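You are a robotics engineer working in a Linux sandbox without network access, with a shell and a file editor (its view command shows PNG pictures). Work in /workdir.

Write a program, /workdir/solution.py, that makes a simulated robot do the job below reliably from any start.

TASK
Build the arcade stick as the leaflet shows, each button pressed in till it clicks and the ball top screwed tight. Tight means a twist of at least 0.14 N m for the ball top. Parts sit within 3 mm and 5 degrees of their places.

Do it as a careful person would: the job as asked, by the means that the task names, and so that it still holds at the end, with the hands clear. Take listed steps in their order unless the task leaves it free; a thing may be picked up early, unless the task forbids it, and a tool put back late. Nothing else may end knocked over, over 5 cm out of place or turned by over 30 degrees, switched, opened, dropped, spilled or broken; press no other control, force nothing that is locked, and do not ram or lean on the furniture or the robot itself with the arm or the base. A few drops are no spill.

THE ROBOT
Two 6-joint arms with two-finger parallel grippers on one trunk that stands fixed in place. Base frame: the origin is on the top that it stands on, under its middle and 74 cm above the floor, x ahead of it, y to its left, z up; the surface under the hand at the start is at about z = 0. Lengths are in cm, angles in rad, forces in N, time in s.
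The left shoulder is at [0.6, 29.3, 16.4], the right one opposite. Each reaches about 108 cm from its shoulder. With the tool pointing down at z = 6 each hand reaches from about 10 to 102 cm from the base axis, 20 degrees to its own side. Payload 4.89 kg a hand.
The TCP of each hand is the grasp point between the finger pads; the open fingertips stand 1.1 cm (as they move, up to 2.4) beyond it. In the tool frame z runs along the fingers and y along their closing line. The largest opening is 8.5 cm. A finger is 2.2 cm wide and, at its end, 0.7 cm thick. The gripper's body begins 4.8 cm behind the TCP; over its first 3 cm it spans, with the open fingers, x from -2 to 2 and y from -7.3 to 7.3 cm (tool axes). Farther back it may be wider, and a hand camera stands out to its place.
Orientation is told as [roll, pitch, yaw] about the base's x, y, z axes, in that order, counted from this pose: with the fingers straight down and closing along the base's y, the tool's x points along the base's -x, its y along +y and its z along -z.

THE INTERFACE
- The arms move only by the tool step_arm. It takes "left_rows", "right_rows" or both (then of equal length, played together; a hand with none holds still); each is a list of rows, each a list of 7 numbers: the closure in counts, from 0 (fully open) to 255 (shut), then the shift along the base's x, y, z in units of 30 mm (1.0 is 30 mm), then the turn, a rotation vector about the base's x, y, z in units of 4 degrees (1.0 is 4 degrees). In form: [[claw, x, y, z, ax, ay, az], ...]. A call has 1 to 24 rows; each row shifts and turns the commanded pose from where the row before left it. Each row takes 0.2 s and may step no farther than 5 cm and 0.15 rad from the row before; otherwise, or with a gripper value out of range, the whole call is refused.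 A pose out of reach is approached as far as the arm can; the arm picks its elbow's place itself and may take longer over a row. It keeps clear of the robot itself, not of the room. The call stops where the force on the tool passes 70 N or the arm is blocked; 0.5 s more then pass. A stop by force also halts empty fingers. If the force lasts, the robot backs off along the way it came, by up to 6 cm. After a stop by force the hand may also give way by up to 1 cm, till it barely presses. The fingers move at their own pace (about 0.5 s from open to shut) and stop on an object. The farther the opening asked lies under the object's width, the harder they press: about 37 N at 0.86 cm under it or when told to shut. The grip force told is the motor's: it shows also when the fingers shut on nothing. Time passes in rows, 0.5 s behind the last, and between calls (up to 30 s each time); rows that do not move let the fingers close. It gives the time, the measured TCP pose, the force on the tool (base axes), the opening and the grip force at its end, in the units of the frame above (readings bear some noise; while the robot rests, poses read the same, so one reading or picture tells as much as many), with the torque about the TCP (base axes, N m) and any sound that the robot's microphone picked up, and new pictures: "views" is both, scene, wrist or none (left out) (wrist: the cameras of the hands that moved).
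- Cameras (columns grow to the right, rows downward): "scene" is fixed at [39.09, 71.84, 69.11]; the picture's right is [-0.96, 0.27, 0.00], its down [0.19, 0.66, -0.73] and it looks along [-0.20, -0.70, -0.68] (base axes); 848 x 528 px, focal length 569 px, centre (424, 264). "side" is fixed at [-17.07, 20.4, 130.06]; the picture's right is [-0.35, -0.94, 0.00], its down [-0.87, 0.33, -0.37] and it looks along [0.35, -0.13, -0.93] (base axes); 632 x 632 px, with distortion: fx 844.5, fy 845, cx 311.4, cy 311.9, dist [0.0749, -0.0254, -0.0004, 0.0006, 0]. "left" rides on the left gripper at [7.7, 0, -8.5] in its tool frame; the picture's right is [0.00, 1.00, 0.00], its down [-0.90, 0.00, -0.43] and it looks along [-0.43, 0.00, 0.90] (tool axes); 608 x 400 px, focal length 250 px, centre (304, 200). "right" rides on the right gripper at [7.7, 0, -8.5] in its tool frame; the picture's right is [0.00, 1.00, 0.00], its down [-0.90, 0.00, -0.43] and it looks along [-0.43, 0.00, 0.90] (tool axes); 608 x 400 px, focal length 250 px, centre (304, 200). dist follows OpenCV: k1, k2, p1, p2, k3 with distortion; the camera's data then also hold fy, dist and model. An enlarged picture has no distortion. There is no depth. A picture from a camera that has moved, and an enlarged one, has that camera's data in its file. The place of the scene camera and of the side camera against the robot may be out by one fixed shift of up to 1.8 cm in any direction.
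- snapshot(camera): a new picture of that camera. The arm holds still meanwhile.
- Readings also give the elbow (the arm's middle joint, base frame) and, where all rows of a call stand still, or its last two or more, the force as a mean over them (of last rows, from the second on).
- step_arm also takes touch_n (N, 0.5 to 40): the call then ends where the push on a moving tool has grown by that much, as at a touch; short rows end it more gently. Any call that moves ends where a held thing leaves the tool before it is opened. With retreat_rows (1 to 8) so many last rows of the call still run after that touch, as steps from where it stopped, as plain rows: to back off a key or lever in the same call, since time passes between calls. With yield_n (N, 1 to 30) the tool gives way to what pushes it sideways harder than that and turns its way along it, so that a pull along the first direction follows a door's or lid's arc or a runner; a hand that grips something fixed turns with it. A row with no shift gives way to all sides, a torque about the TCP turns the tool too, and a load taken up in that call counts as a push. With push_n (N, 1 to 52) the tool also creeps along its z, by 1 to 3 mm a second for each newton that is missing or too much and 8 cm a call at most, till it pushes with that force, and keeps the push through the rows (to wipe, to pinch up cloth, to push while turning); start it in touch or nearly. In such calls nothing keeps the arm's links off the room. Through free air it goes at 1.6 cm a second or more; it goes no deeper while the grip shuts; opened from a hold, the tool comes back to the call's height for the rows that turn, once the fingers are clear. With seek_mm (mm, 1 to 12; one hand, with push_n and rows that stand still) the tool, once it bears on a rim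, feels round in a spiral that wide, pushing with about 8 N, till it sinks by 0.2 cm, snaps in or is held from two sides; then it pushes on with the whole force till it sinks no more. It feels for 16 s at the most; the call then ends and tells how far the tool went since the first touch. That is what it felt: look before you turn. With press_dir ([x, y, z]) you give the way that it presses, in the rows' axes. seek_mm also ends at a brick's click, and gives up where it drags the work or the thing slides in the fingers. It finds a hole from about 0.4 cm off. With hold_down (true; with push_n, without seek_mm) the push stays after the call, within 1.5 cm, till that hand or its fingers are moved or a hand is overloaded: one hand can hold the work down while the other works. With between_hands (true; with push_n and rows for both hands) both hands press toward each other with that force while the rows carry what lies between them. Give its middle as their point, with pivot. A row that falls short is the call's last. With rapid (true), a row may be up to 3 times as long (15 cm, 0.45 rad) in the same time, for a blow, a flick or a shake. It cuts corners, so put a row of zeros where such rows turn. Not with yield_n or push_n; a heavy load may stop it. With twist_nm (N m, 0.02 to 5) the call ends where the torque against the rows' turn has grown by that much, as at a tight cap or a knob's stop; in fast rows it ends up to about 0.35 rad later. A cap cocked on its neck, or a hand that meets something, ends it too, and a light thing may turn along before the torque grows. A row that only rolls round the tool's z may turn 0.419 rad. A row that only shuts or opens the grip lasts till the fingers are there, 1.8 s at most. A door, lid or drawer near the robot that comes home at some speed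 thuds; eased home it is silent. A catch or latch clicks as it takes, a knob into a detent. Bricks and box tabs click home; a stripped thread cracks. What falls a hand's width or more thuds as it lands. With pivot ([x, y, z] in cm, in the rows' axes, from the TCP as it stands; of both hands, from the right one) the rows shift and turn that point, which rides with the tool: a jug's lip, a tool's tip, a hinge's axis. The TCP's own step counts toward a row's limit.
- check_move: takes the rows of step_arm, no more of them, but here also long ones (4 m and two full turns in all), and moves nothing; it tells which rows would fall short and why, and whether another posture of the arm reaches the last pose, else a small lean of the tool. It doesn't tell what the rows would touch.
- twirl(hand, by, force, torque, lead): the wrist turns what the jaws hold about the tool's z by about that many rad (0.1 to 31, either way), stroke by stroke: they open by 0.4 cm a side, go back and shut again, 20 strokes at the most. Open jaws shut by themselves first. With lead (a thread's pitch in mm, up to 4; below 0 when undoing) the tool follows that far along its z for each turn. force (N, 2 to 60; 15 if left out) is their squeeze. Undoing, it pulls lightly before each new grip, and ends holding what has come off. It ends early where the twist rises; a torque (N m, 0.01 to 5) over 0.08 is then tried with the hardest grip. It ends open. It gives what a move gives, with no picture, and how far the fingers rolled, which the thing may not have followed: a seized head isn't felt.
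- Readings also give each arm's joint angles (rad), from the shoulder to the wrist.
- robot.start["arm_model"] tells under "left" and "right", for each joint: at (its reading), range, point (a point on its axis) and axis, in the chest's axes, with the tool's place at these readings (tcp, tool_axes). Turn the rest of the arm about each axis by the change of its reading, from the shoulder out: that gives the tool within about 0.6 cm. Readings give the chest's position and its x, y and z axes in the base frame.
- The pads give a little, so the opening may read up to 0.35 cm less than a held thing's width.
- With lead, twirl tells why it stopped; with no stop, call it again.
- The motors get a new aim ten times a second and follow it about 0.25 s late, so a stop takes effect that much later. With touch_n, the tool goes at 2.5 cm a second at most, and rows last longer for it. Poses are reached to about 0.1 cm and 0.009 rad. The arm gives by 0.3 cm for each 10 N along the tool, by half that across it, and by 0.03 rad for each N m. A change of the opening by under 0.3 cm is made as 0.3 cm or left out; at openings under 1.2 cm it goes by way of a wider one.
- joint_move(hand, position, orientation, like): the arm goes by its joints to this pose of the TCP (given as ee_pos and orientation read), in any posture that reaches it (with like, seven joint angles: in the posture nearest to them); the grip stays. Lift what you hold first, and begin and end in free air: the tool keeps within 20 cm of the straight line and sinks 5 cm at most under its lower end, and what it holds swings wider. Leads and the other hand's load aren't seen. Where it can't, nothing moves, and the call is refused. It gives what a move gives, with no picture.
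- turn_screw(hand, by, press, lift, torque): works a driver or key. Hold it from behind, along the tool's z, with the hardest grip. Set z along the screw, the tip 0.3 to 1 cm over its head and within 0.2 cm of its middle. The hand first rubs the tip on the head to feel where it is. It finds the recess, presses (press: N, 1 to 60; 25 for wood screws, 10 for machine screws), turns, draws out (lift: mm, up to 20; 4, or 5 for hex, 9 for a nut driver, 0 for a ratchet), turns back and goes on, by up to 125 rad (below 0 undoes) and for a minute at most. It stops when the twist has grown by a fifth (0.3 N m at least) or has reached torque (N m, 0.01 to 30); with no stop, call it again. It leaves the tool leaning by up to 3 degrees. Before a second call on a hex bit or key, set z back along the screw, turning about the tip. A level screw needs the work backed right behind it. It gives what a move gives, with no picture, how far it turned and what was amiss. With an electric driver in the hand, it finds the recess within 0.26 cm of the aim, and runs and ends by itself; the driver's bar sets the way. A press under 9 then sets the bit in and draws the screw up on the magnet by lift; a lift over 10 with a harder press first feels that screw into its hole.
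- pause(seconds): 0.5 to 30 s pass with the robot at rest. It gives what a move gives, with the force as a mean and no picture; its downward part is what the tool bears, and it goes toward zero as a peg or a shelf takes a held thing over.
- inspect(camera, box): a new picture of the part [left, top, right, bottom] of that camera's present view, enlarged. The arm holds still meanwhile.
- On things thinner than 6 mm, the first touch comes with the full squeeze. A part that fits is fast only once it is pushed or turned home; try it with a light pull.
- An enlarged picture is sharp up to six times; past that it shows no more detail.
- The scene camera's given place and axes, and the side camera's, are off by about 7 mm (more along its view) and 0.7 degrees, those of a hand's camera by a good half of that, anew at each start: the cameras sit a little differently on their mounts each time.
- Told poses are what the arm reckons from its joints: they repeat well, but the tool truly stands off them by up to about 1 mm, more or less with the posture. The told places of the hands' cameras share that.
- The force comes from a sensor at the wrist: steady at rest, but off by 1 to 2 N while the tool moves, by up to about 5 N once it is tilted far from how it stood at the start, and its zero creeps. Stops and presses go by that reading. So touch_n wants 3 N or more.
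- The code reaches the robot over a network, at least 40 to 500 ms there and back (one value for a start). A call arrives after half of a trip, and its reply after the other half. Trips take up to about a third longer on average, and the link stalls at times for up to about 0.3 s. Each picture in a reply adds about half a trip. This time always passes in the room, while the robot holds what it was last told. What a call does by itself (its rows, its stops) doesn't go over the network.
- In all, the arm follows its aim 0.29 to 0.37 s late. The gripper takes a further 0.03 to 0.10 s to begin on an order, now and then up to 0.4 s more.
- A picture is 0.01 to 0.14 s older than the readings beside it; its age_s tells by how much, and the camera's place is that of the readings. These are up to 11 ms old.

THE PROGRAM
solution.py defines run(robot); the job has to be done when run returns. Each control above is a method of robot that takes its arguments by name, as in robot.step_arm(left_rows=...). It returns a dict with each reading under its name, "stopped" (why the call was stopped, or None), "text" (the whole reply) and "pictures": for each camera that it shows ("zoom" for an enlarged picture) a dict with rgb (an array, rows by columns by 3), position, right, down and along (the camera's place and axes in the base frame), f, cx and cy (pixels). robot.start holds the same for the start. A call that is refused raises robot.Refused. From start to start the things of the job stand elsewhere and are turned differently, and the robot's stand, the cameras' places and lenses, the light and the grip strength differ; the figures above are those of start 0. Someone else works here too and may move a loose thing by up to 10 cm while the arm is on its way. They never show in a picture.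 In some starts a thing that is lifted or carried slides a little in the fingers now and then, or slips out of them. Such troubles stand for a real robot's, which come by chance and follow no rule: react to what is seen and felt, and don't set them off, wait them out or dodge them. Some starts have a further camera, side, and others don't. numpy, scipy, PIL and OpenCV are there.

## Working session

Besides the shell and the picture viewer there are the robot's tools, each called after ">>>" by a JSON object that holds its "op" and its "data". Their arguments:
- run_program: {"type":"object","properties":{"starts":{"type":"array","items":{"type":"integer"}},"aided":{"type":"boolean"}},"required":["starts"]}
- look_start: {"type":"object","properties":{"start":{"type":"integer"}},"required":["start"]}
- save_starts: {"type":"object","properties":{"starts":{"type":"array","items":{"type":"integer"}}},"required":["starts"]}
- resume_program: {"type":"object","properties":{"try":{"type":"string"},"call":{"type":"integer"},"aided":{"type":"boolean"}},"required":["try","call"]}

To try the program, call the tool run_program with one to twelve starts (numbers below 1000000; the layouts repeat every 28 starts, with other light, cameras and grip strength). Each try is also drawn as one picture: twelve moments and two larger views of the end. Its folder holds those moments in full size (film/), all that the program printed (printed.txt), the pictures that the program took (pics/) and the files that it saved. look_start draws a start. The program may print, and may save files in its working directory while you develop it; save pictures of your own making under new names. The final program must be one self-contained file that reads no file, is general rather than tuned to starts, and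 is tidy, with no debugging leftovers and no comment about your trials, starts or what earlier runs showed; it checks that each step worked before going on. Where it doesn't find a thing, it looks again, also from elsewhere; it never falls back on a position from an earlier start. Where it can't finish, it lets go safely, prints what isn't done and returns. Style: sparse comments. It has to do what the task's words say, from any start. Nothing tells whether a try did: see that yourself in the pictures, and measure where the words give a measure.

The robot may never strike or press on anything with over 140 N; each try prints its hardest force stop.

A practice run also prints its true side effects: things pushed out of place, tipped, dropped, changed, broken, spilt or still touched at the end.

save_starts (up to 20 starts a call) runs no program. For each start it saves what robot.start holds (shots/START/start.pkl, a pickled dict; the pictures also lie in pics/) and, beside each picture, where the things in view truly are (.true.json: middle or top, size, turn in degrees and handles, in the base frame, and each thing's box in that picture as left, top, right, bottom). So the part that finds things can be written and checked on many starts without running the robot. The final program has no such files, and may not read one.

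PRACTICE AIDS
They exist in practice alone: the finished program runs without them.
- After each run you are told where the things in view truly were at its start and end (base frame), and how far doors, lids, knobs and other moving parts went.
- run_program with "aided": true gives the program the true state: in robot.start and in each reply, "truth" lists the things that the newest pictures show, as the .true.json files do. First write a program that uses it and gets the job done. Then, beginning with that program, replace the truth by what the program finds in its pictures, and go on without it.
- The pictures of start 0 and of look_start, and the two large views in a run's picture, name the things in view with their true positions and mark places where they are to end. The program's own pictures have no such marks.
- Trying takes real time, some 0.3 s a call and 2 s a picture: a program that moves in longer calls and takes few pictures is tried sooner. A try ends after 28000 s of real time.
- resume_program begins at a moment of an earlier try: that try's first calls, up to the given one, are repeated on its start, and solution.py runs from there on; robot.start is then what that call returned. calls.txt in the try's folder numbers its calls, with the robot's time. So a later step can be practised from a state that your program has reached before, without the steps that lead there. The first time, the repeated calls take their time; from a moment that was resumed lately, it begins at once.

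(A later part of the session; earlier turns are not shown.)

```bash
cd /workdir && sed -n 1,420p dev/c1.py
```

```text
# ---------------------------------------------------------------- the hands

class Setback(Exception):
    """A step did not work out."""


class Slip(Setback):
    """The held part fell out of the fingers."""


class Hand:
    def __init__(self, robot, side):
        self.robot, self.side = robot, side
        self.sign = 1 if side == "left" else -1
        self.base = np.array(robot.start["arm_model"][side]["point"][0][:2], float)
        self.mount, self.calibrated = np.zeros(6), False
        self.claw, self.heard = 0, ""
        self.load = None    # the part between the fingers
        self.held = None    # its pose in the tool's frame
        self.span = 0.0     # its width between the fingers
        self.note(robot.start)
        self.resync()
        first = View(robot.start["pictures"][side], self.mount, None, self.opening)
        self.lens, self.f, self.size = self.tool.relative(first.told), first.f, np.array(first.rgb.shape[1::-1])

    def note(self, reply):
        self.position = np.array(reply[self.side + "_ee_pos"], float)
        self.measured_lean = Rotation.from_euler("xyz", reply[self.side + "_orientation"]).as_matrix()
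        self.opening = float(reply[self.side + "_width"])
        self.twist = float(reply[self.side + "_torque"][2])
        self.heard += " ".join(text for text in reply["text"].splitlines() if text.startswith("heard"))
        return reply["stopped"]

    def resync(self):
        self.aim, self.lean = self.position, self.measured_lean

    @property
    def tool(self):
        return Pose(self.position, self.measured_lean @ TOOL_DOWN)

    @property
    def carried(self):
        return self.tool.times(self.held)

    def bearing(self, point):
        """The way in which the arm stretches to have its wrist over a point."""
        x, y = point[:2] - self.base
        return np.arctan2(y, x) + self.sign * np.arcsin(min(1.0, 13.4 / np.hypot(x, y)))

    def wrist(self, tcp, lean):
        """The middles of the wrist's joints with the tool at that pose."""
        outer = tcp + 24.2 * lean[:, 2]
        across = yawed(self.bearing(outer))[:, 1]
        inner = outer - 10 * unit(np.cross(across, lean[:, 2]))
        return np.array([outer, inner, inner + 12.7 * self.sign * across])

    def angles(self, pose):
        """Roll, pitch and yaw, the yaw counted so that the wrist stays within its range."""
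        roll, pitch, yaw = Rotation.from_matrix(pose.axes).as_euler("xyz")
        middle = self.bearing(pose.origin)
        return np.array([roll, pitch, middle + wrapped(yaw - middle)])

    def rows(self, start, end, stride, swing=0.14):
        first, last, shift = self.angles(start), self.angles(end), end.origin - start.origin
        count = int(max(np.linalg.norm(shift) / stride, np.abs(last - first).sum() / swing)) + 1
        leans = Rotation.from_euler("xyz", np.linspace(first, last, count + 1))
        spins = (leans[1:] * leans[:-1].inv()).as_rotvec() / np.radians(4)
        return [[self.claw] + (shift / count / 3).tolist() + spin.tolist() for spin in spins]

    def reaches(self, tcp, lean):
        """Whether the arm can come down to a pose from above, with something to spare."""
        ends = [at(tcp, max(SAFE_Z, tcp[2])), tcp]
        targets = [end + shift for end in ends for shift in ([0.6, 0.6, 0], [-0.6, 0.6, 0], [0, -0.8, 0], [0, 0, 0])]
        poses = [Pose(self.aim, self.lean)] + [Pose(target, lean) for target in targets]
        rows = [row for leg in zip(poses, poses[1:]) for row in self.rows(*leg, 100, 1.0)]
        return "fall short" not in self.robot.check_move(**{self.side + "_rows": rows})["text"]

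    def play(self, rows, **options):
        """Plays rows; tells why they stopped, or None."""
        for first in range(0, len(rows), 24):
            stopped = self.note(self.robot.step_arm(**{self.side + "_rows": rows[first:first + 24]}, **options))
            if self.load and self.opening < self.span - 0.7:
                part, self.load = self.load, None
                self.resync()
                raise Slip("the %s slipped out of the fingers" % part.name)
            if stopped:
                return stopped
        return None

    def stay(self, count=1, **options):
        return self.play([[self.claw, 0, 0, 0, 0, 0, 0]] * count, **options)

    def move(self, target, lean=None, stride=4.0, **options):
        """Goes straight to a pose; tells whether it got there."""
        target, lean = np.asarray(target, float), self.lean if lean is None else lean
        stopped = self.play(self.rows(Pose(self.aim, self.lean), Pose(target, lean), stride), **options)
        miss = self.position - target
        askew = Rotation.from_matrix(self.measured_lean @ lean.T).magnitude()
        self.aim = self.position if stopped or np.linalg.norm(miss) > 0.25 else target + 0.6 * miss
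        self.lean = self.measured_lean if askew > 0.015 else lean
        return not stopped and np.linalg.norm(miss) < 0.6 and askew < 0.05

    def go(self, target, lean=None):
        if not (self.move(target, lean) or self.move(target, lean, 2.0)):
            raise Setback("the %s arm was held up on its way" % self.side)

    def lower(self, target, force=5.0, stride=0.5):
        """Goes slowly, up to a touch; tells whether it got there."""
        return self.move(target, stride=stride, touch_n=force)

    def rise(self, z):
        if self.aim[2] < z - 0.1:
            self.move(at(self.aim, z), stride=2.0)

    def set_opening(self, opening):
        self.claw = int(round(np.clip((8.5 - opening) * 30.2, 0, 255)))

    def grip(self, opening):
        self.set_opening(opening)
        self.stay()

    def release(self):
        self.load = None
        self.grip(self.opening + 0.8)

    def bring(self, foot, lean=None):
        """Where the TCP goes to bring the foot of the held part to a point."""
        return foot - (self.tool.axes if lean is None else lean @ TOOL_DOWN) @ self.held.origin

    def look(self, points=None, margin=1.0):
        """A new picture: all of the view, or enlarged to show the points with a margin around them."""
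        if points is None:
            picture = self.robot.snapshot(camera=self.side)["pictures"][self.side]
        else:
            camera = self.tool.times(self.lens).times(Pose(self.mount[:3], turn(self.mount[3:])))
            local = camera.into(np.reshape(points, (-1, 3)))
            depth = np.maximum(local[:, 2:], 3.0)
            low, high = (self.size / 2 + self.f * (local[:, :2] + m) / depth for m in (-margin, margin))
            low, high = low.min(0), high.max(0)
            span = self.size * np.clip(((high - low) / self.size).max(), 1 / 6, 0.95)
            corner = np.clip((low + high - span) / 2, 0, self.size - span)
            box = np.round([*corner, *(corner + span)]).astype(int).tolist()
            picture = self.robot.inspect(camera=self.side, box=box)["pictures"]["zoom"]
        view = View(picture, self.mount, self.tool, self.opening)
        view.covers = [(self.load.shape, self.carried)] if self.load else []
        return view

    def look_at(self, shape, pose, margin):
        return self.look(pose.out([0 * UP, shape.height * UP]), shape.width / 2 + margin)

    def view_from(self, point, z, yaw=0.0, slant=0.2):
        """Brings the camera over a point as far as the arm can, with the hand at that height."""
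        lean = yawed(yaw)
        target = at(point, z) + lean @ [7.7 - slant * (z + 8.5 - point[2]), 0, 0]
        target[0] = np.clip(target[0], 17.0, 37.0)
        away = target[:2] - self.base
        target[:2] = self.base + unit(away) * np.clip(np.linalg.norm(away), 25, 82)
        self.rise(min(z, SAFE_Z))
        self.move(target, lean)

    def park(self):
        self.rise(20)
        self.go([30, np.clip(self.aim[1], -20, 20), max(self.aim[2], 32)], np.eye(3))
        self.go([24, 25 * self.sign, 55])
        self.go([11, 25 * self.sign, 62])

    def unpark(self):
        if self.aim[2] > 45:
            self.go([24, 22 * self.sign, 55])
            self.go([30, 15 * self.sign, 36])


# ---------------------------------------------------------------- the job

class Builder:
    def __init__(self, robot):
        self.robot = robot
        self.hands = [Hand(robot, "right"), Hand(robot, "left")]
        self.hand = None
        self.case = None
        self.done = []
        self.places = {}        # where the loose parts were last seen
        self.balked = []        # the leans of the hand in which it met something beside the present part
        self.tumbled = False    # whether the present part may have rolled over

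    def other(self, hand):
        return self.hands[hand is self.hands[0]]

    def use(self, hand):
        if hand is not self.hand:
            self.other(hand).park()
            self.hand = hand
            hand.unpark()
        if not hand.calibrated:
            self.calibrate()

    def seat(self, part, z=None):
        return standing(self.case.out(at(part.place, 0)), part.seat if z is None else z)

    # ---- the case

    def find_case(self):
        hand = self.hand
        first = self.case.origin if self.case else np.array([25.0, 0.0, PANEL_Z])
        for shift, yaw in ((0, 0.0), (-14, 0.5), (14, -0.5), (0, 1.2), (0, -1.2)):
            hand.view_from(first + [0, shift, 0], 26, yaw)
            view = hand.look()
            fit = search_case(view, self.done)
            if fit.quality > 0.42 and fit.count > 150:
                self.case = Pose(view.on_plane(view.project(fit.pose.origin), PANEL_Z), yawed(fit.pose.yaw))
                return view, fit
        raise Setback("the case was not found")

    def calibrate(self):
        """Works out how the camera really sits on the hand, from the panel seen from several sides."""
        hand = self.hand
        hand.set_opening(8.5)
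        for _ in range(3):
            hand.mount = np.zeros(6)
            shots = [self.find_case()]
            for shift, z, yaw in ((5, 19, 0.0), (0, 14, -1.4), (-4, 13, 0.0), (0, 14, 1.4)):
                hand.mount, self.case, error = adjust_mount(shots, hand.mount, self.case)
                hand.view_from(self.case.out([1.0, 0.5, 0]) + [0, shift, 0], z, yaw)
                view = hand.look(self.case.out([[9, 3, 0], [9, -3, 0], [0, 6.5, 0], [0, -4, 0], [-8, 0, 0]]))
                fit = fit_case(view, self.case, self.done, [1, 1, 1, 0.02, 0.02, 0.03], 1.3)
                if fit.quality < 0.45:
                    break
                shots.append((view, fit))
            else:
                hand.mount, self.case, error = adjust_mount(shots[1:], hand.mount, self.case)
                if error < 0.04:
                    hand.calibrated = True
                    return
        raise Setback("the %s camera could not be calibrated" % hand.side)

    def follow_case(self, view):
        """Updates the case's pose from a close picture; tells whether it was found near its last place."""
        for search in (0.0, 1.0):
            fit = fit_case(view, self.case, self.done, [0.5, 0.5, 0.02, 0, 0, 0.01 + 0.04 * search], search)
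            if fit.quality > 0.55 and fit.count > 60:
                self.case = Pose(at(fit.pose.origin, PANEL_Z), fit.pose.axes)
                return True
        return False

    def floor(self, point):
        return PANEL_Z if (np.abs(self.case.into(point)[:2]) < CASE_HALF).all() else TRAY_Z

    def room(self, points, part):
        """How far the points keep from the case, the other parts and the leaflet."""
        gaps = [np.maximum((np.abs(self.case.into(points)[:, :2]) - CASE_HALF).max(1), points[:, 2] - PANEL_Z),
                LEAFLET_X + 0.7 * points[:, 2] - points[:, 0]]
        posts = [(self.case.out(at(SHAFT, 0)), 0.65, SHAFT_TOP)]
        for other, pose in [*self.places.items(), *((done, self.seat(done)) for done in self.done)]:
            if other is not part:
                middle, shape = pose.out(middle_of(other.shape)), other.shape
                posts.append((middle, shape.width / 2 + np.sin(pose.tilt), middle[2] + shape.height / 2))
        for middle, radius, top in posts:
            gaps.append(np.maximum(np.linalg.norm(points[:, :2] - middle[:2], axis=1) - radius, points[:, 2] - top))
        return float(np.min(gaps))

    def choose(self, part, options, opening, wanted):
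        """Of the options (cost, TCP, lean, ...), a cheap one with the wanted room that the arm reaches."""
        points = hand_points(opening)
        rated = []
        for cost, tcp, lean, *rest in options:
            wrist = self.hand.wrist(tcp, lean)
            room = min(wanted, self.room(Pose(tcp, lean @ TOOL_DOWN).out(points), part),
                       self.room(wrist, part) - 8, wrist[:, 2].min() - 15)
            rated.append((cost - room - 3 * min(room, 0), tcp, lean, *rest))
        for cost, tcp, lean, *rest in sorted(rated, key=lambda option: option[0])[:100]:
            if cost < 3.5 and self.hand.reaches(tcp, lean):
                return (tcp, lean, *rest)
        return None

    # ---- finding a part

    def resembles(self, view, part, fit):
        """Whether what was fitted has the part's colour and, if that is red, is not the other red part."""
        if not has_colour(view, part, fit.pose):
            return False
        if part.hue != 2:
            return True
        middle = fit.pose.out(middle_of(part.shape))
        rival = fit_standing(view, BALL if part.shape is LARGE else LARGE, middle, self.floor(middle))
        return rival.quality < fit.quality - 0.1 * (part.shape is BALL)

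    def scan(self, parts):
        """Notes those of the parts that stand in view."""
        view, zooms = self.hand.look(), []
        for part in parts:
            for _, middle in spot(view, part, self.case, TRAY_Z)[:2]:
                if not any(np.linalg.norm(middle - centre) <= 4 for centre, _ in zooms):
                    zooms.append((middle, self.hand.look(middle, 7.0)))
                zoom = min(zooms, key=lambda entry: np.linalg.norm(middle - entry[0]))[1]
                fit = fit_standing(zoom, part.shape, middle, TRAY_Z)
                if fit.quality > least_quality(part) and self.resembles(zoom, part, fit):
                    self.places[part] = fit.pose
                    break

    def survey(self):
        for shift in (-22, 24):
            self.hand.view_from(np.array([26.0, self.case.origin[1] + shift, 2.0]), 22)
            self.scan([part for part in PARTS if part not in self.places])

    def examine(self, part, pose):
        """Looks from all round at a part that may have fallen over; gives its pose, or None."""
        hand, shape = self.hand, part.shape
        middle = pose.out(middle_of(shape))
        floor, views = self.floor(middle), []
        hand.set_opening(8.5)
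        for yaw in np.array([-1.4, 0.0, 1.4, 2.8]) * -hand.sign:
            hand.view_from(middle, 13, yaw, 1.0 if shape is BALL else 0.6)
            views.append(hand.look(middle, shape.width / 2 + 1.8))
        leads = [pose] + [fit_fallen(view, shape, middle, floor).pose for view in views if shape is not BALL]
        fit = max((fit_all_round(views, shape, lead, floor) for lead in leads), key=lambda f: f.quality)
        if fit.quality < least_quality(part) - 0.05:
            return None
        middle, axis = fit.pose.out(middle_of(shape)), fit.pose.axes[:, 2]
        if shape is BALL:
            holes = [(view, find_hole(view, middle)) for view in views]
            facing = [(hole @ unit(view.eye - middle), hole) for view, hole in holes if hole is not None]
            axis = -max(facing, key=lambda entry: entry[0])[1] if facing else UP
        elif shape in (SLEEVE, WASHER) and axis[2] - 0.3 * axis[0] < 0:
            axis = -axis
        tilt = np.arccos(axis[2])
        return posed(shape, middle, leaning(np.arctan2(axis[1], axis[0]), tilt * (tilt > UPRIGHT)))

    def search(self, part, hint=None):
        """Looks for the part from where the hand is; gives its pose, or None."""
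        view, leads = self.hand.look(), []
        spots = [entry for floor in (TRAY_Z, PANEL_Z) for entry in spot(view, part, self.case, floor)]
        spots.sort(key=lambda entry: (0 if hint is None else 0.05 * np.linalg.norm(entry[1] - hint)) - entry[0])
        middles = [middle for _, middle in spots[:5]]
        for middle in [hint] + middles if hint is not None and hint[2] > PANEL_Z else middles:
            zoom, floor = self.hand.look(middle, 3.0), PANEL_Z if middle[2] > PANEL_Z else TRAY_Z
            fit = fit_standing(zoom, part.shape, middle, floor)
            if fit.quality < 0.72 and part.shape is not BALL:
                fallen = fit_fallen(zoom, part.shape, middle, floor)
                fit = fallen if fallen.quality > fit.quality + 0.05 and fallen.pose.tilt > 0.2 else fit
            if fit.quality > least_quality(part) - 0.12 and self.resembles(zoom, part, fit):
                if fit.pose.tilt < UPRIGHT and fit.quality > least_quality(part) and not self.tumbled:
                    return fit.pose
                leads.append(fit)
        for lead in sorted(leads, key=lambda fit: -fit.quality)[:2]:
            pose = self.examine(part, lead.pose)
            if pose:
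                return pose
        return None

    def locate(self, part):
        hand, pose = self.hand, None
        last = self.places.pop(part, None)
        if last:
            hand.view_from(last.origin, 16)
            pose = self.search(part, last.out(middle_of(part.shape)))
        if pose is None:
            hand.set_opening(8.5)
            self.find_case()
            points = [np.array([x, self.case.origin[1] + y, 2.0]) for x, y in
                      ((26, 0), (26, 22), (26, -22), (14, 12), (14, -12), (26, 40), (26, -40))]
            points.sort(key=lambda point: np.linalg.norm(point - last.origin) if last else 0)
            for point, yaw in [(p, 0.0) for p in points] + [(p, yaw) for p in points[:3] for yaw in (1.4, -1.4)]:
                hand.view_from(point, 20, yaw)
                pose = self.search(part)
                if pose:
                    break
            else:
                raise Setback("the %s was not found" % part.name)
        self.places[part] = pose
        if self.floor(pose.origin) < PANEL_Z and (not last or np.linalg.norm(pose.origin - last.origin) > 1):
            hand.view_from(pose.origin, 16)
            self.scan([other for other in PARTS if other not in self.done and other is not part])
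        return pose

    def find_at_seat(self, part):
        """The part's pose, if a picture from where the hand is shows it upright in or over its place."""
        view = self.hand.look_at(part.shape, self.seat(part), 1.5)
        for z in (part.seat, part.seat + 0.75):
            fit = fit_part(view, part.shape, self.seat(part, z), [0.3, 0.3, 0.08, 0, 0, 0], 0.4, floor=PANEL_Z)
            off = np.linalg.norm((fit.pose.origin - self.seat(part).origin)[:2])
            if fit.quality > least_quality(part) and off < 0.4 and has_colour(view, part, fit.pose):
                return fit.pose
        return None

    # ---- taking a part

    def grips(self, part, pose):
        """Ways to take the part, as (cost, TCP, lean, width); the best ones let the hand turn it upright."""
        shape, tilt = part.shape, pose.tilt
        if tilt < UPRIGHT:
            ways = [(0.15 * abs(yaw) + 2 * pitch, leaning(yaw, pitch))
                    for yaw in np.arange(-2.2, 3.9, 0.2) * -self.hand.sign for pitch in (0.0, 0.2, 0.35, 0.6, 0.9)]
        else:
            count = 16 if shape is BALL or np.sin(tilt) < 0.35 else 4 if np.sin(tilt) > 0.95 else 2
            ways = []
            for yaw in pose.heading + np.arange(count) * 2 * np.pi / count:
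                for pitch in (pitch for pitch in PITCHES if pitch < 1):
                    axes = leaning(yaw, pitch).T @ pose.axes
                    left = min(Pose(pose.origin, leaning(0, end) @ axes).tilt + 0.2 * abs(end) for end in PITCHES)
                    ways.append((0.6 * left + 0.3 * abs(pitch), leaning(yaw, pitch)))
        middle = pose.out(middle_of(shape))
        floor = PANEL_Z if self.floor(middle) == PANEL_Z else min(TRAY_Z, middle[2] - rest_height(shape, tilt))
        options = []
        for cost, lean in ways:
            endwise = shape is not BALL and abs(lean[:, 1] @ pose.axes[:, 2]) > 0.7
            pinch = middle if endwise or shape is BALL else pose.out(shape.pinch * UP)
            width = shape.height if endwise else shape.width
            tips = pinch - shape.bite * lean[:, 2]
            tips[2] = max(tips[2], floor + 1.1 * np.hypot(*lean[:2, 2]) + (0.1 if shape is not WASHER else -0.1))
            cost += sum(0.8 * (lean[:, 1] @ balked[:, 1]) ** 4 for balked in self.balked)
            if np.linalg.norm((tips - pinch) @ lean) < 1.3 and tips[2] < pinch[2] + 0.9 * np.hypot(*lean[:2, 2]):
                options.append((cost, tips + tip_reach(width) * lean[:, 2], lean, width))
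        return options

    def grasp(self, part, pose):
        """Shuts the fingers on the part where it lies."""
        shape = part.shape
        for hand in (self.hand, self.other(self.hand)):
```

```bash
cd /workdir && sed -n 420,680p dev/c1.py
```

```text
        for hand in (self.hand, self.other(self.hand)):
            if 14 < np.linalg.norm(pose.origin[:2] - hand.base) < 96:
                self.use(hand)
                choice = self.choose(part, self.grips(part, pose), shape.width + 0.9, 0.6)
                if choice:
                    break
        else:
            self.balked.clear()
            raise Setback("the %s is out of reach" % part.name)
        tcp, lean, width = choice
        hand.set_opening(width + 0.9)
        hand.rise(SAFE_Z)
        self.balked.append(lean)
        hand.go(at(tcp, SAFE_Z), lean)
        hand.go(at(tcp, max(tcp[2] + 3.5, 8.8)))
        if pose.tilt < UPRIGHT:
            view = hand.look_at(shape, pose, 0.9)
            fit = fit_part(view, shape, pose, [0.5, 0.5, 0.3, 0, 0, 0], 0.8, floor=hiding(self.floor(pose.origin)))
            if fit.quality < least_quality(part):
                raise Setback("the %s is not where it was" % part.name)
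            pose = self.places[part] = fit.pose
            tcp = min(self.grips(part, pose), key=lambda option: np.abs(option[2] - lean).sum())[1]
            hand.go(at(tcp, hand.aim[2] - 0.6))
        if not hand.lower(tcp) and hand.position[2] > tcp[2] + 0.3:
            raise Setback("the fingers met something beside the %s" % part.name)
        hand.grip(width - 1.1)
        if abs(hand.opening - width) > 0.5:
            hand.release()
            raise Setback("the grip missed the %s" % part.name)
        hand.load, hand.held, hand.span = part, hand.tool.relative(pose), hand.opening
        hand.held.origin[1] -= hand.held.out(middle_of(shape))[1]
        self.balked.clear()

    def set_down(self):
        """Puts the held part on a bare patch of the panel, as upright as the hand can turn it."""
        hand, part = self.hand, self.hand.load
        hand.rise(SAFE_Z)
        options = []
        for yaw in np.arange(-2.1, 4.1, 0.35) * -hand.sign:
            for pitch in PITCHES:
                lean = leaning(yaw, pitch)
                pose = Pose(np.zeros(3), lean @ TOOL_DOWN).times(hand.held)
                for patch in PATCHES:
                    middle = self.case.out(at(patch, rest_height(part.shape, pose.tilt)))
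                    cost = pose.tilt + 0.05 * abs(yaw) + sum(np.allclose(lean, balked) for balked in self.balked)
                    options.append((cost, middle - pose.out(middle_of(part.shape)), lean))
        choice = self.choose(part, options, hand.span + 0.8, 0.3)
        if choice is None:
            raise Setback("there is no place to set down the %s" % part.name)
        tcp, lean = choice
        self.balked.append(lean)
        hand.go(at(tcp, SAFE_Z), lean)
        hand.go(tcp + 2.0 * UP)
        hand.lower(tcp - 0.8 * UP, 5.0, 0.1)
        if hand.position[2] > tcp[2] + 1.2:
            raise Setback("the hand met something while setting down the %s" % part.name)
        self.places[part], self.tumbled = hand.carried, True
        self.balked.clear()
        hand.release()
        hand.rise(SAFE_Z)

    # ---- fitting a part

    def check_hold(self):
        """Measures how the part sits between the fingers."""
        hand, part = self.hand, self.hand.load
        view = hand.look_at(part.shape, hand.carried, 0.7)
        slack = [0.4, 0.1, 0.4, 0.02, 0.1, 0.0]
        fits = [fit_part(view, part.shape, hand.carried, slack, search, hand.tool.axes) for search in (0.0, 0.9)]
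        fit = max(fits, key=lambda f: f.quality)
        if fit.quality > least_quality(part):
            hand.held = hand.tool.relative(fit.pose)

    def placings(self, part):
        """Ways to hold the part upright in or on its place, as (cost, TCP, lean)."""
        hand, axis = self.hand, self.hand.held.axes[:, 2]
        pitch = np.arctan2(axis[0], -axis[2])
        pitch *= abs(pitch) > 0.045
        if part in BUTTONS:
            depths = {4.4: 0.0, 4.6: 0.3, 4.8: 0.6}
        else:
            depths = {5.6: 0.0, 6.4: 0.3, 7.2: 0.6, 7.9: 0.9} if part.shape is not BALL else {7.6: 0.0}
        options = []
        for yaw in np.arange(-2.1, 4.1, 0.35) * -hand.sign:
            lean = leaning(yaw, pitch)
            options += [(cost + 0.1 * abs(yaw), hand.bring(self.seat(part, z).origin, lean), lean)
                        for z, cost in depths.items()]
        return options

    def line_up(self, part):
        """Brings the held part just over its place; gives the height that its foot is to go down to."""
        hand = self.hand
        mouth = PANEL_Z if part in BUTTONS else SHAFT_TOP
        for _ in range(4):
            choice = self.choose(part, self.placings(part), part.shape.width + 0.8, 0.05)
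            if choice is None:
                raise Setback("the place of the %s is out of reach" % part.name)
            tcp, lean = choice
            depth = Pose(tcp, lean @ TOOL_DOWN).out(hand.held.origin)[2]
            aside = self.seat(part, CARRY_Z).origin + at(1.5 * unit(lean[:2, 0]), 0)
            hand.rise(max(hand.bring(aside)[2], hand.bring(aside, lean)[2]))
            hand.go(hand.bring(aside, lean), lean)
            if part in BUTTONS and not hand.lower(hand.bring(at(aside, 7.7))):
                hand.rise(hand.aim[2] + 2)
            self.check_hold()
            if not self.follow_case(hand.look(self.seat(part, PANEL_Z).origin, 4.2)):
                self.find_case()
            elif hand.carried.tilt < 0.06:
                hand.go(hand.bring(self.seat(part, max(mouth + 0.6, 6.6)).origin))
                hand.go(hand.bring(self.seat(part, mouth + 0.35).origin))
                return depth
        raise Setback("the %s could not be lined up" % part.name)

    def slide_on(self, part):
        """Lowers the held part into or onto its place."""
        hand = self.hand
        for attempt in range(3):
            depth = self.line_up(part)
            enough = 8.5 if part.shape is BALL else max(depth + 0.15, 4.7 if part in BUTTONS else 7.0)
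            hand.lower(hand.bring(self.seat(part, depth).origin), 5.0 if part.shape is BALL else 8.0, 0.15)
            if hand.carried.origin[2] > enough and attempt > 0:
                hand.stay(2, push_n=8, seek_mm=3, press_dir=[0, 0, -1])
                hand.resync()
            if hand.carried.origin[2] <= enough:
                return
        if part.shape is BALL and self.tumbled:
            # Its hole is somewhere on the underside: it is set down turned, to bring the hole into view.
            hand.held = posed(BALL, hand.held.out(middle_of(BALL)), leaning(0, np.pi / 2))
        raise Setback("the %s would not go into place" % part.name)

    def press(self, part):
        hand = self.hand
        home = self.seat(part).out((part.shape.height + tip_reach(0)) * UP)
        if Pose(hand.aim, hand.lean).tilt > 0.05 or np.linalg.norm((hand.aim - home)[:2]) > 1:
            hand.rise(SAFE_Z)
            choice = self.choose(part, [(abs(yaw), home, yawed(yaw)) for yaw in np.arange(-2, 2.1, 0.5)], 0, 0)
            hand.go(at(home, SAFE_Z), choice[1] if choice else np.eye(3))
        hand.rise(home[2] + 2.2)
        hand.grip(0)
        hand.go(home + 2.0 * UP)
        for force in (20, 30, 40):
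            hand.lower(home - 1.5 * UP, force, 0.2)
            if "snap" in hand.heard:
                return

    def screw(self):
        """Turns the ball down its thread, then measures the twist that it bears."""
        hand = self.hand
        hand.load = None
        for _ in range(4):
            stopped = hand.note(self.robot.twirl(hand=hand.side, by=31, force=15, torque=0.3, lead=1.0))
            hand.resync()
            if stopped:
                break
        hand.grip(0)
        for _ in range(6):
            hand.move(hand.aim, yawed(-0.07) @ hand.lean)
            twist = hand.twist
            if twist > 0.25:
                break
        hand.release()
        if twist <= 0.25:
            raise Setback("the ball top did not come tight")

    def fetch(self, part):
        """Takes the part, upright; one that has fallen over is first stood up on the panel."""
        for _ in range(5):
            pose = self.locate(part)
            self.grasp(part, pose)
            hand = self.hand
            hand.rise(hand.aim[2] + CARRY_Z - min(pose.origin[2], pose.out(part.shape.height * UP)[2]))
            across, along, down = hand.held.axes[:, 2]
            if down < 0 and abs(along) < 0.05 and abs(across) < (0.05 if part.shape is BALL else 0.45):
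                return
            self.set_down()
        raise Setback("the %s could not be stood up" % part.name)

    def fit(self, part, again):
        pose = None
        if self.hand.load:
            self.set_down()
        elif again:
            self.hand.set_opening(8.5)
            self.find_case()
            self.hand.view_from(self.seat(part, PANEL_Z).origin, SAFE_Z)
            pose = self.find_at_seat(part)
        if pose is None:
            self.fetch(part)
            self.slide_on(part)
        elif part.shape is BALL:
            self.grasp(part, pose)
        hand = self.hand
        if part.shape is BALL:
            self.screw()
        elif hand.load:
            hand.release()
        if part in BUTTONS:
            self.press(part)
        hand.rise(SAFE_Z)
        pose = self.find_at_seat(part)
        if pose is None or abs(pose.origin[2] - part.seat) > 0.3:
            self.places[part] = self.seat(part, PANEL_Z)
            raise Setback("the %s does not sit in its place" % part.name)

    def complete(self, part):
        self.tumbled = False
        self.balked.clear()
        for hand in self.hands:
            hand.heard = ""
        for attempt in range(8):
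            try:
                self.fit(part, attempt > 0)
            except Setback as setback:
                print(setback)
                if isinstance(setback, Slip):
                    self.places[part] = standing(self.hand.position, self.floor(self.hand.position))
                    self.tumbled = True
            else:
                self.done.append(part)
                self.places.pop(part, None)
                return
        raise Setback("gave up on the %s" % part.name)

    def build(self):
        self.use(self.hands[0])
        self.survey()
        for part in PARTS:
            self.complete(part)

    def clear(self):
        """Lets go of what is still held and takes the hand away."""
        hand = self.hand
        if hand and hand.load:
            try:
                self.set_down()
            except Setback:
                if hand.load:
                    hand.lower(at(hand.aim, 2.0))
                    hand.release()
        if hand:
            hand.rise(25)


def run(robot):
    builder = Builder(robot)
    for step in (builder.build, builder.clear):
        try:
            step()
        except (Setback, robot.Refused) as trouble:
            print(trouble)
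    missing = [part.name for part in PARTS if part not in builder.done]
    print("not done: " + ", ".join(missing) if missing else "all parts are fitted and the ball top is tight")
```

```bash
cd /workdir && cat dev/v1.py
```

```text
"""Builds the arcade stick: eight buttons, then the shaft sleeve, the dust washer and the ball top.

Lengths are in cm. Things are found by fitting their edges in the hand cameras' pictures.
"""
from dataclasses import dataclass

import cv2
import numpy as np
from scipy.optimize import least_squares
from scipy.spatial.transform import Rotation

UP = np.array([0.0, 0.0, 1.0])
TOOL_DOWN = np.diag([-1.0, 1.0, -1.0])
PANEL_Z = 5.2
TRAY_Z = 0.4
SHAFT_TOP = 8.6
CARRY_Z = 9.8
SAFE_Z = 15.0
SHAFT = (-7.8, -0.6)
SEAT_Z = 3.0
UPRIGHT = 0.15
CASE_HALF = np.array([13.0, 8.5])
LEAFLET_X = 39.0
BENCH = ((2.0, -58.0), (48.0, 58.0))
PATCHES = ((-6.5, 4.8), (-3.8, -4.5), (-3.6, 1.2))     # bare patches of the panel
PITCHES = (-0.45, -0.3, -0.15, 0.0, 0.3, 0.6, 0.9, 1.05, 1.2)


@dataclass(frozen=True)
class Shape:
    """A turned part, measured up from its foot. Without drums it is a ball."""
    width: float
    height: float
    pinch: float        # the height at which it is taken
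    bite: float         # how far the fingertips go past that
    drums: tuple = ()   # (radius, bottom, top), the body first
    rings: tuple = ()   # (radius, height) of the edges that show


def button_shape(radius):
    body, rim, cap = radius - 0.195, radius - 0.079, radius - 0.395
    return Shape(2 * radius, 3.1, 2.35, 0.5, ((body, 0.06, 2.15), (rim, 2.15, 2.5), (cap, 2.5, 2.86)),
                 ((body - 0.13, 0.0), (body, 0.06), (radius, 2.15), (rim, 2.5), (cap, 2.5), (cap, 2.86)))


LARGE = button_shape(1.65)
SMALL = button_shape(1.35)
SLEEVE = Shape(1.27, 2.4, 1.8, 0.6, ((0.635, 0.0, 2.4),), ((0.635, 0.0), (0.635, 2.4), (0.495, 2.4)))
WASHER = Shape(3.8, 0.2, 0.1, 0.4, ((1.87, 0.0, 0.2),), ((1.89, 0.0), (1.87, 0.2), (0.725, 0.2)))
BALL = Shape(3.48, 3.34, 1.6, 0.9)


@dataclass(frozen=True)
class Part:
    name: str
    shape: Shape
    place: tuple
    hue: float = None
    seat: float = SEAT_Z


# The leaflet's order, and each part's place on the panel (x away from the lever, y toward the label).
PARTS = (
    Part("small white button", SMALL, (-1.4, 5.8)),
    Part("small teal button", SMALL, (2.0, 5.8), 184),
    Part("large red button", LARGE, (0.8, 0.8), 2),
    Part("large yellow button", LARGE, (4.4, 2.0), 51),
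    Part("large green button", LARGE, (8.1, 1.8), 130),
    Part("large blue button", LARGE, (0.4, -3.1), 221),
    Part("large orange button", LARGE, (4.0, -1.9), 26),
    Part("large purple button", LARGE, (7.7, -2.1), 271),
    Part("shaft sleeve", SLEEVE, SHAFT, None, PANEL_Z),
    Part("dust washer", WASHER, SHAFT, None, PANEL_Z),
    Part("ball top", BALL, SHAFT, 2, 7.65),
)
BUTTONS = PARTS[:8]


# ---------------------------------------------------------------- geometry

def turn(vector):
    return Rotation.from_rotvec(vector).as_matrix()


def yawed(angle):
    return turn([0.0, 0.0, angle])


def leaning(yaw, pitch):
    """A turn of the hand from pointing down; the pitch is about its closing line and lifts the camera."""
    return yawed(yaw) @ turn([0.0, pitch, 0.0])


def all_leans(count):
    """Turns that spread an axis evenly over all directions."""
    index = np.arange(count) + 0.5
    angles = np.stack([index * np.pi * (3 - np.sqrt(5)), np.arccos(1 - 2 * index / count)], 1)
    return Rotation.from_euler("ZY", angles).as_matrix()


def unit(vector):
    return vector / np.maximum(np.linalg.norm(vector, axis=-1, keepdims=True), 1e-9)


def at(point, z):
    return np.array([point[0], point[1], z], float)


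def wrapped(angle):
    return (angle + np.pi) % (2 * np.pi) - np.pi


def tip_reach(opening):
    """How far the fingertips stand beyond the TCP."""
    return float(np.interp(opening, [0, 1.2, 2.2, 3.2, 4.2, 5.2, 6.5, 8.5],
                           [2.4, 2.43, 2.4, 2.34, 2.22, 2.05, 1.77, 1.07]))


def hand_boxes(opening):
    """Boxes around the palm and the fingers, in the tool's frame."""
    half, tip = opening / 2, tip_reach(opening)
    boxes = [((-3.8, -4.0, -14), (3.8, 4.0, -7.0))]
    for side in (-1, 1):
        for depth, inner, outer, back, front in ((1.22, half + 0.03, half + 0.9, tip - 4, tip + 0.1),
                                                 (0.95, half + 0.5, half + 1.7, tip - 5, tip - 0.8),
                                                 (2.1, half - 0.1, half + 2.6, tip - 7, tip - 3.5),
                                                 (2.1, 1.0, half + 4.5, -9, tip - 6.0)):
            low, high = sorted((side * inner, side * outer))
            boxes.append(((-depth, low, back), (depth, high, front)))
    return boxes


def hand_points(opening):
    """Points all over the hand, its camera and its flange."""
    boxes = hand_boxes(opening) + [((5.5, -2.2, -11), (10, 2.2, -6.5)), ((-5.5, -5.5, -24), (5.5, 5.5, -17))]
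    return np.concatenate([np.stack(np.meshgrid(*np.linspace(low, high, 5).T), -1).reshape(-1, 3)
                           for low, high in boxes])


@dataclass
class Pose:
    origin: np.ndarray
    axes: np.ndarray

    def out(self, local):
        return self.origin + np.asarray(local, float) @ self.axes.T

    def into(self, world):
        return (np.asarray(world, float) - self.origin) @ self.axes

    def times(self, other):
        return Pose(self.out(other.origin), self.axes @ other.axes)

    def relative(self, other):
        return Pose(self.into(other.origin), self.axes.T @ other.axes)

    @property
    def tilt(self):
        return float(np.arccos(np.clip(self.axes[2, 2], -1, 1)))

    @property
    def heading(self):
        """The way in which it is tilted."""
        return float(np.arctan2(self.axes[1, 2], self.axes[0, 2]))

    @property
    def yaw(self):
        return float(np.arctan2(self.axes[1, 0], self.axes[0, 0]))


def standing(point, z):
    return Pose(at(point, z), np.eye(3))


def middle_of(shape):
    return (shape.height - shape.width / 2 if shape is BALL else shape.height / 2) * UP


def posed(shape, middle, axes):
    return Pose(middle - axes @ middle_of(shape), axes)


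def rest_height(shape, tilt):
    """How high the middle of a part is when it touches a floor with that tilt."""
    if shape is BALL:
        return shape.width / 2 if tilt > 0.2 else middle_of(shape)[2]
    corners = shape.rings + ((0.0, shape.height),)
    return max(radius * np.sin(tilt) + (shape.height / 2 - z) * np.cos(tilt) for radius, z in corners)


def circle(centre, radius, spacing):
    angle = np.linspace(0, 2 * np.pi, max(12, int(2 * np.pi * radius / spacing)), endpoint=False)
    radial = np.stack([np.cos(angle), np.sin(angle), 0 * angle], 1)
    return np.asarray(centre, float) + radius * radial, np.cross(UP, radial)


def line(start, end, spacing):
    start, end = np.asarray(start, float), np.asarray(end, float)
    count = max(1, int(np.linalg.norm(end - start) / spacing))
    points = start + np.outer((np.arange(count) + 0.5) / count, end - start)
    return points, np.tile(unit(end - start), (count, 1))


def joined(edges):
    return np.concatenate([e[0] for e in edges]), np.concatenate([e[1] for e in edges])


def behind(shape, points, eye, margin):
    """Which points the part hides from the eye; all in the part's frame."""
    ray = eye - points
    if shape is BALL:
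        start = points - middle_of(shape)
        t = np.clip(-(start * ray).sum(1) / (ray * ray).sum(1), 0, 1)
        return np.linalg.norm(start + t[:, None] * ray, axis=1) < shape.width / 2 + margin
    rise = np.where(np.abs(ray[:, 2]) < 1e-6, 1e-6, ray[:, 2])
    nearest = -(points[:, :2] * ray[:, :2]).sum(1) / np.maximum((ray[:, :2] ** 2).sum(1), 1e-9)
    hidden = np.zeros(len(points), bool)
    for radius, bottom, top in shape.drums:
        ends = (np.array([[bottom - margin], [top + margin]]) - points[:, 2]) / rise
        enter, leave = np.maximum(ends.min(0), 0), ends.max(0)
        t = np.clip(nearest, enter, leave)
        gap = np.linalg.norm(points[:, :2] + t[:, None] * ray[:, :2], axis=1)
        hidden |= (enter < leave) & (gap < radius + margin)
    return hidden


def part_edges(shape, pose, eye, spacing=0.1):
    """Points and tangents on the edges of a part that the eye sees."""
    eye = pose.into(eye)
    spacing *= min(1.0, shape.width / 2.5)
    if shape is BALL:
        radius = shape.width / 2
        centre = middle_of(shape)
        sight, sine = unit(eye - centre), radius / np.linalg.norm(eye - centre)
        across = unit(np.cross(sight, [0.3, 1.0, 0.1]))
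        frame = np.stack([across, np.cross(sight, across), sight])
        points, tangents = circle(radius * sine * UP, radius * np.sqrt(1 - sine ** 2), spacing)
        return pose.out(centre + points @ frame), tangents @ frame @ pose.axes.T
    edges = [circle(z * UP, radius, spacing) for radius, z in shape.rings]
    radius, bottom, top = shape.drums[0]
    bearing, distance = np.arctan2(eye[1], eye[0]), np.hypot(eye[0], eye[1])
    for side in (-1, 1) if distance > radius * 1.2 else ():
        angle = bearing + side * np.arccos(radius / distance)
        rim = radius * np.array([np.cos(angle), np.sin(angle)])
        edges.append(line(at(rim, bottom), at(rim, top), spacing))
    points, tangents = joined(edges)
    seen = ~behind(shape, points, eye, -0.006)
    return pose.out(points[seen]), tangents[seen] @ pose.axes.T


def panel_edges(filled, spacing):
    """The panel's print, rim and open holes, in the case's frame (z = 0 on the panel)."""
    edges = [circle(at(b.place, 0), b.shape.width / 2 - 0.12, spacing) for b in BUTTONS if b not in filled]
    centre = at(SHAFT, 0)
    edges.append(circle(centre, 2.7, spacing * 1.5))
    for quarter in range(4):
        corners = centre + np.array([[3.05, -0.53, 0], [3.92, 0, 0], [3.05, 0.53, 0]]) @ yawed(quarter * np.pi / 2)
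        for start, end in zip(corners, np.roll(corners, 1, 0)):
            edges.append(line(0.88 * start + 0.12 * end, 0.12 * start + 0.88 * end, spacing * 0.7))
    for y in (-4.9, -5.85, -8.15, 8.15):
        edges.append(line([-12, y, 0], [12, y, 0], spacing * 4))
    for x in (-12.65, 12.65):
        edges.append(line([x, -4.5, 0], [x, 7.5, 0], spacing * 4))
    return joined(edges)


# ---------------------------------------------------------------- pictures

def edge_field(image, blur, floor):
    """The edges' normals as doubled angles, with a length near 1 on a clear edge; and their strength."""
    smooth = cv2.GaussianBlur(np.sqrt(image.astype(np.float32) / 255 + 0.02), (0, 0), blur)
    gx, gy = (cv2.Sobel(smooth, cv2.CV_32F, dx, 1 - dx, scale=blur / 8) for dx in (1, 0))
    strength = (gx * gx + gy * gy).sum(2)
    field = np.dstack([(gx * gx - gy * gy).sum(2), 2 * (gx * gy).sum(2)])
    return field / (strength + floor ** 2)[..., None], np.sqrt(strength)


def sample(image, pixels):
    flat = pixels.astype(np.float32).reshape(len(pixels), -1, 2)
    values = cv2.remap(image, flat[..., 0], flat[..., 1], cv2.INTER_LINEAR)
    return values.reshape(pixels.shape[:-1] + image.shape[2:])


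def doubled(normals):
    return np.stack([normals[:, 0] ** 2 - normals[:, 1] ** 2, 2 * normals[:, 0] * normals[:, 1]], 1)


class View:
    """A hand camera's picture, with the camera's place put right by its mount error."""

    def __init__(self, picture, mount, tool, opening):
        self.rgb = picture["rgb"]
        self.f = float(picture["f"])
        self.centre = np.array([picture["cx"], picture["cy"]], float) - 0.5
        axes = np.stack([picture["right"], picture["down"], picture["along"]], 1)
        self.told = Pose(np.array(picture["position"], float), Rotation.from_matrix(axes).as_matrix())
        self.tool, self.opening = tool, opening
        self.covers = []
        self.fields = {}
        self.remount(mount)

    def remount(self, mount):
        self.camera = self.told.times(Pose(mount[:3], turn(mount[3:])))
        self.eye = self.camera.origin

    def project(self, points):
        local = self.camera.into(points)
        return self.centre + self.f * local[..., :2] / np.maximum(local[..., 2:], 0.5)

    def on_plane(self, pixels, z):
        flat = (np.asarray(pixels, float) - self.centre) / self.f
        rays = np.concatenate([flat, np.ones(flat.shape[:-1] + (1,))], -1) @ self.camera.axes.T
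        return self.eye + rays * (z - self.eye[2]) / np.minimum(rays[..., 2:], -1e-3)

    def scale(self, point):
        """Pixels a centimetre at that point."""
        return self.f / max(self.camera.into(point)[2], 3.0)

    def field(self, blur):
        if blur not in self.fields:
            self.fields[blur] = edge_field(self.rgb, blur, 0.012)
        return self.fields[blur]

    def sees(self, points, covers=True):
        """Which points lie in the picture and not behind the hand or what it holds."""
        pixels = self.project(points)
        seen = ((pixels > 3) & (pixels < np.array(self.rgb.shape[1::-1]) - 4)).all(1)
        local = self.tool.into(points)
        ray = self.tool.into(self.eye) - local
        ray[np.abs(ray) < 1e-6] = 1e-6
        for low, high in hand_boxes(self.opening):
            a, b = (low - local) / ray, (high - local) / ray
            seen &= np.maximum(np.minimum(a, b).max(1), 0) > np.maximum(a, b).min(1)
        for shape, pose in self.covers if covers else ():
            seen &= ~behind(shape, pose.into(points), pose.into(self.eye), 0.1)
        return seen

    def outline(self, points, tangents, covers=True):
        """The seen points, their pixels and their normals in the picture."""
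        seen = self.sees(points, covers)
        points = points[seen]
        pixels = self.project(points)
        along = unit(self.project(points + 0.02 * tangents[seen]) - pixels)
        return points, pixels, np.stack([-along[:, 1], along[:, 0]], 1)

    def find_edges(self, pixels, normals, reach):
        """For each pixel, the offset along its normal to the best edge within reach, and a weight."""
        blur = 1.0 if reach < 7 else 2.0
        field, strength = self.field(blur)
        steps = np.arange(-reach - blur, reach + blur + 0.01, blur / 2)
        track = pixels[:, None] + steps[:, None] * normals[:, None]
        agree = np.clip((sample(field, track) * doubled(normals)[:, None]).sum(2), 0, 1)
        power = sample(strength, track)
        peak = (power[:, 1:-1] >= power[:, :-2]) & (power[:, 1:-1] > power[:, 2:])
        merit = peak * (agree ** 3 * power ** 0.3 * np.exp(-(steps / reach) ** 2))[:, 1:-1]
        rows, best = np.arange(len(pixels)), merit.argmax(1) + 1
        before, here, after = (power[rows, best + k] for k in (-1, 0, 1))
        shift = np.clip((after - before) / np.maximum(2 * (2 * here - before - after), 1e-9), -0.5, 0.5)
        weight = (merit[rows, best - 1] > 0) * np.clip(agree[rows, best] * 1.6 - 0.5, 0, 1)
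        return steps[best] + shift * blur / 2, weight

    def best_shift(self, pixels, normals, reach):
        """The shift of a whole outline, within reach, that lays it best on the picture's edges."""
        blur = 1.0 if reach < 16 else 2.0
        grid = np.arange(-reach, reach + 0.01, max(blur, reach / 20))
        shifts = np.stack(np.meshgrid(grid, grid), -1).reshape(-1, 2)
        keep = slice(None, None, max(1, len(pixels) // 120))
        values = sample(self.field(blur)[0], pixels[keep, None] + shifts)
        return shifts[(values * doubled(normals[keep])[:, None]).sum((0, 2)).argmax()]


@dataclass
class Fit:
    pose: Pose
    quality: float = 0.0
    count: int = 0
    matches: tuple = None


def fit_edges(view, model, pose, slack, search=0.0, frame=None, covers=True):
    """Moves a pose until the model's edges lie on the picture's.

    slack says how freely it may shift along and turn about the frame's axes.
    """
    frame = np.eye(3) if frame is None else frame
    slack = np.maximum(slack, 1e-5)
    moved = np.zeros(6)
    fit = Fit(pose)
    for stage, reach in enumerate(([search] if search else []) + [0.2, 0.12, 0.08, 0.05, 0.05, 0.0]):
        points, pixels, normals = view.outline(*model(fit.pose), covers)
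        if len(points) < 15:
            return Fit(pose)
        scale = view.scale(points.mean(0))
        if search and stage == 0:
            offsets, weight = normals @ view.best_shift(pixels, normals, reach * scale), np.ones(len(points))
        else:
            offsets, weight = view.find_edges(pixels, normals, max(2.0, (reach or 0.05) * scale))
        if not reach:
            close = weight * (np.abs(offsets) < max(0.9, 0.03 * scale))
            matches = fit.pose.into(points), pixels + offsets[:, None] * normals, normals, close
            return Fit(fit.pose, float(close.mean()), len(points), matches)
        arms = points - fit.pose.origin
        motions = [np.tile(axis, (len(points), 1)) for axis in frame.T] + [np.cross(axis, arms) for axis in frame.T]
        slopes = np.stack([((view.project(points + 1e-3 * m) - pixels) * normals).sum(1) / 1e-3 for m in motions], 1)
        noise, step = max(0.5, 0.25 * reach * scale), np.zeros(6)
        for round_ in range(5):
            trust = weight / (1 + ((offsets - slopes @ step) / (noise * max(1, 3 - round_))) ** 2)
            weighted = slopes.T * trust * min(1.0, 30 / len(points)) / noise ** 2
            step = np.linalg.solve(weighted @ slopes + np.diag(slack ** -2), weighted @ offsets - moved / slack ** 2)
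        moved += step
        fit = Fit(Pose(fit.pose.origin + frame @ step[:3], turn(frame @ step[3:]) @ fit.pose.axes))


def fit_part(view, shape, pose, slack, search=0.0, frame=None, floor=-1.0):
    """Fits a part's pose; what lies under the floor is taken to be hidden."""
    def model(guess):
        points, tangents = part_edges(shape, guess, view.eye)
        return points[points[:, 2] > floor], tangents[points[:, 2] > floor]

    return fit_edges(view, model, pose, slack, search, frame, covers=False)
```

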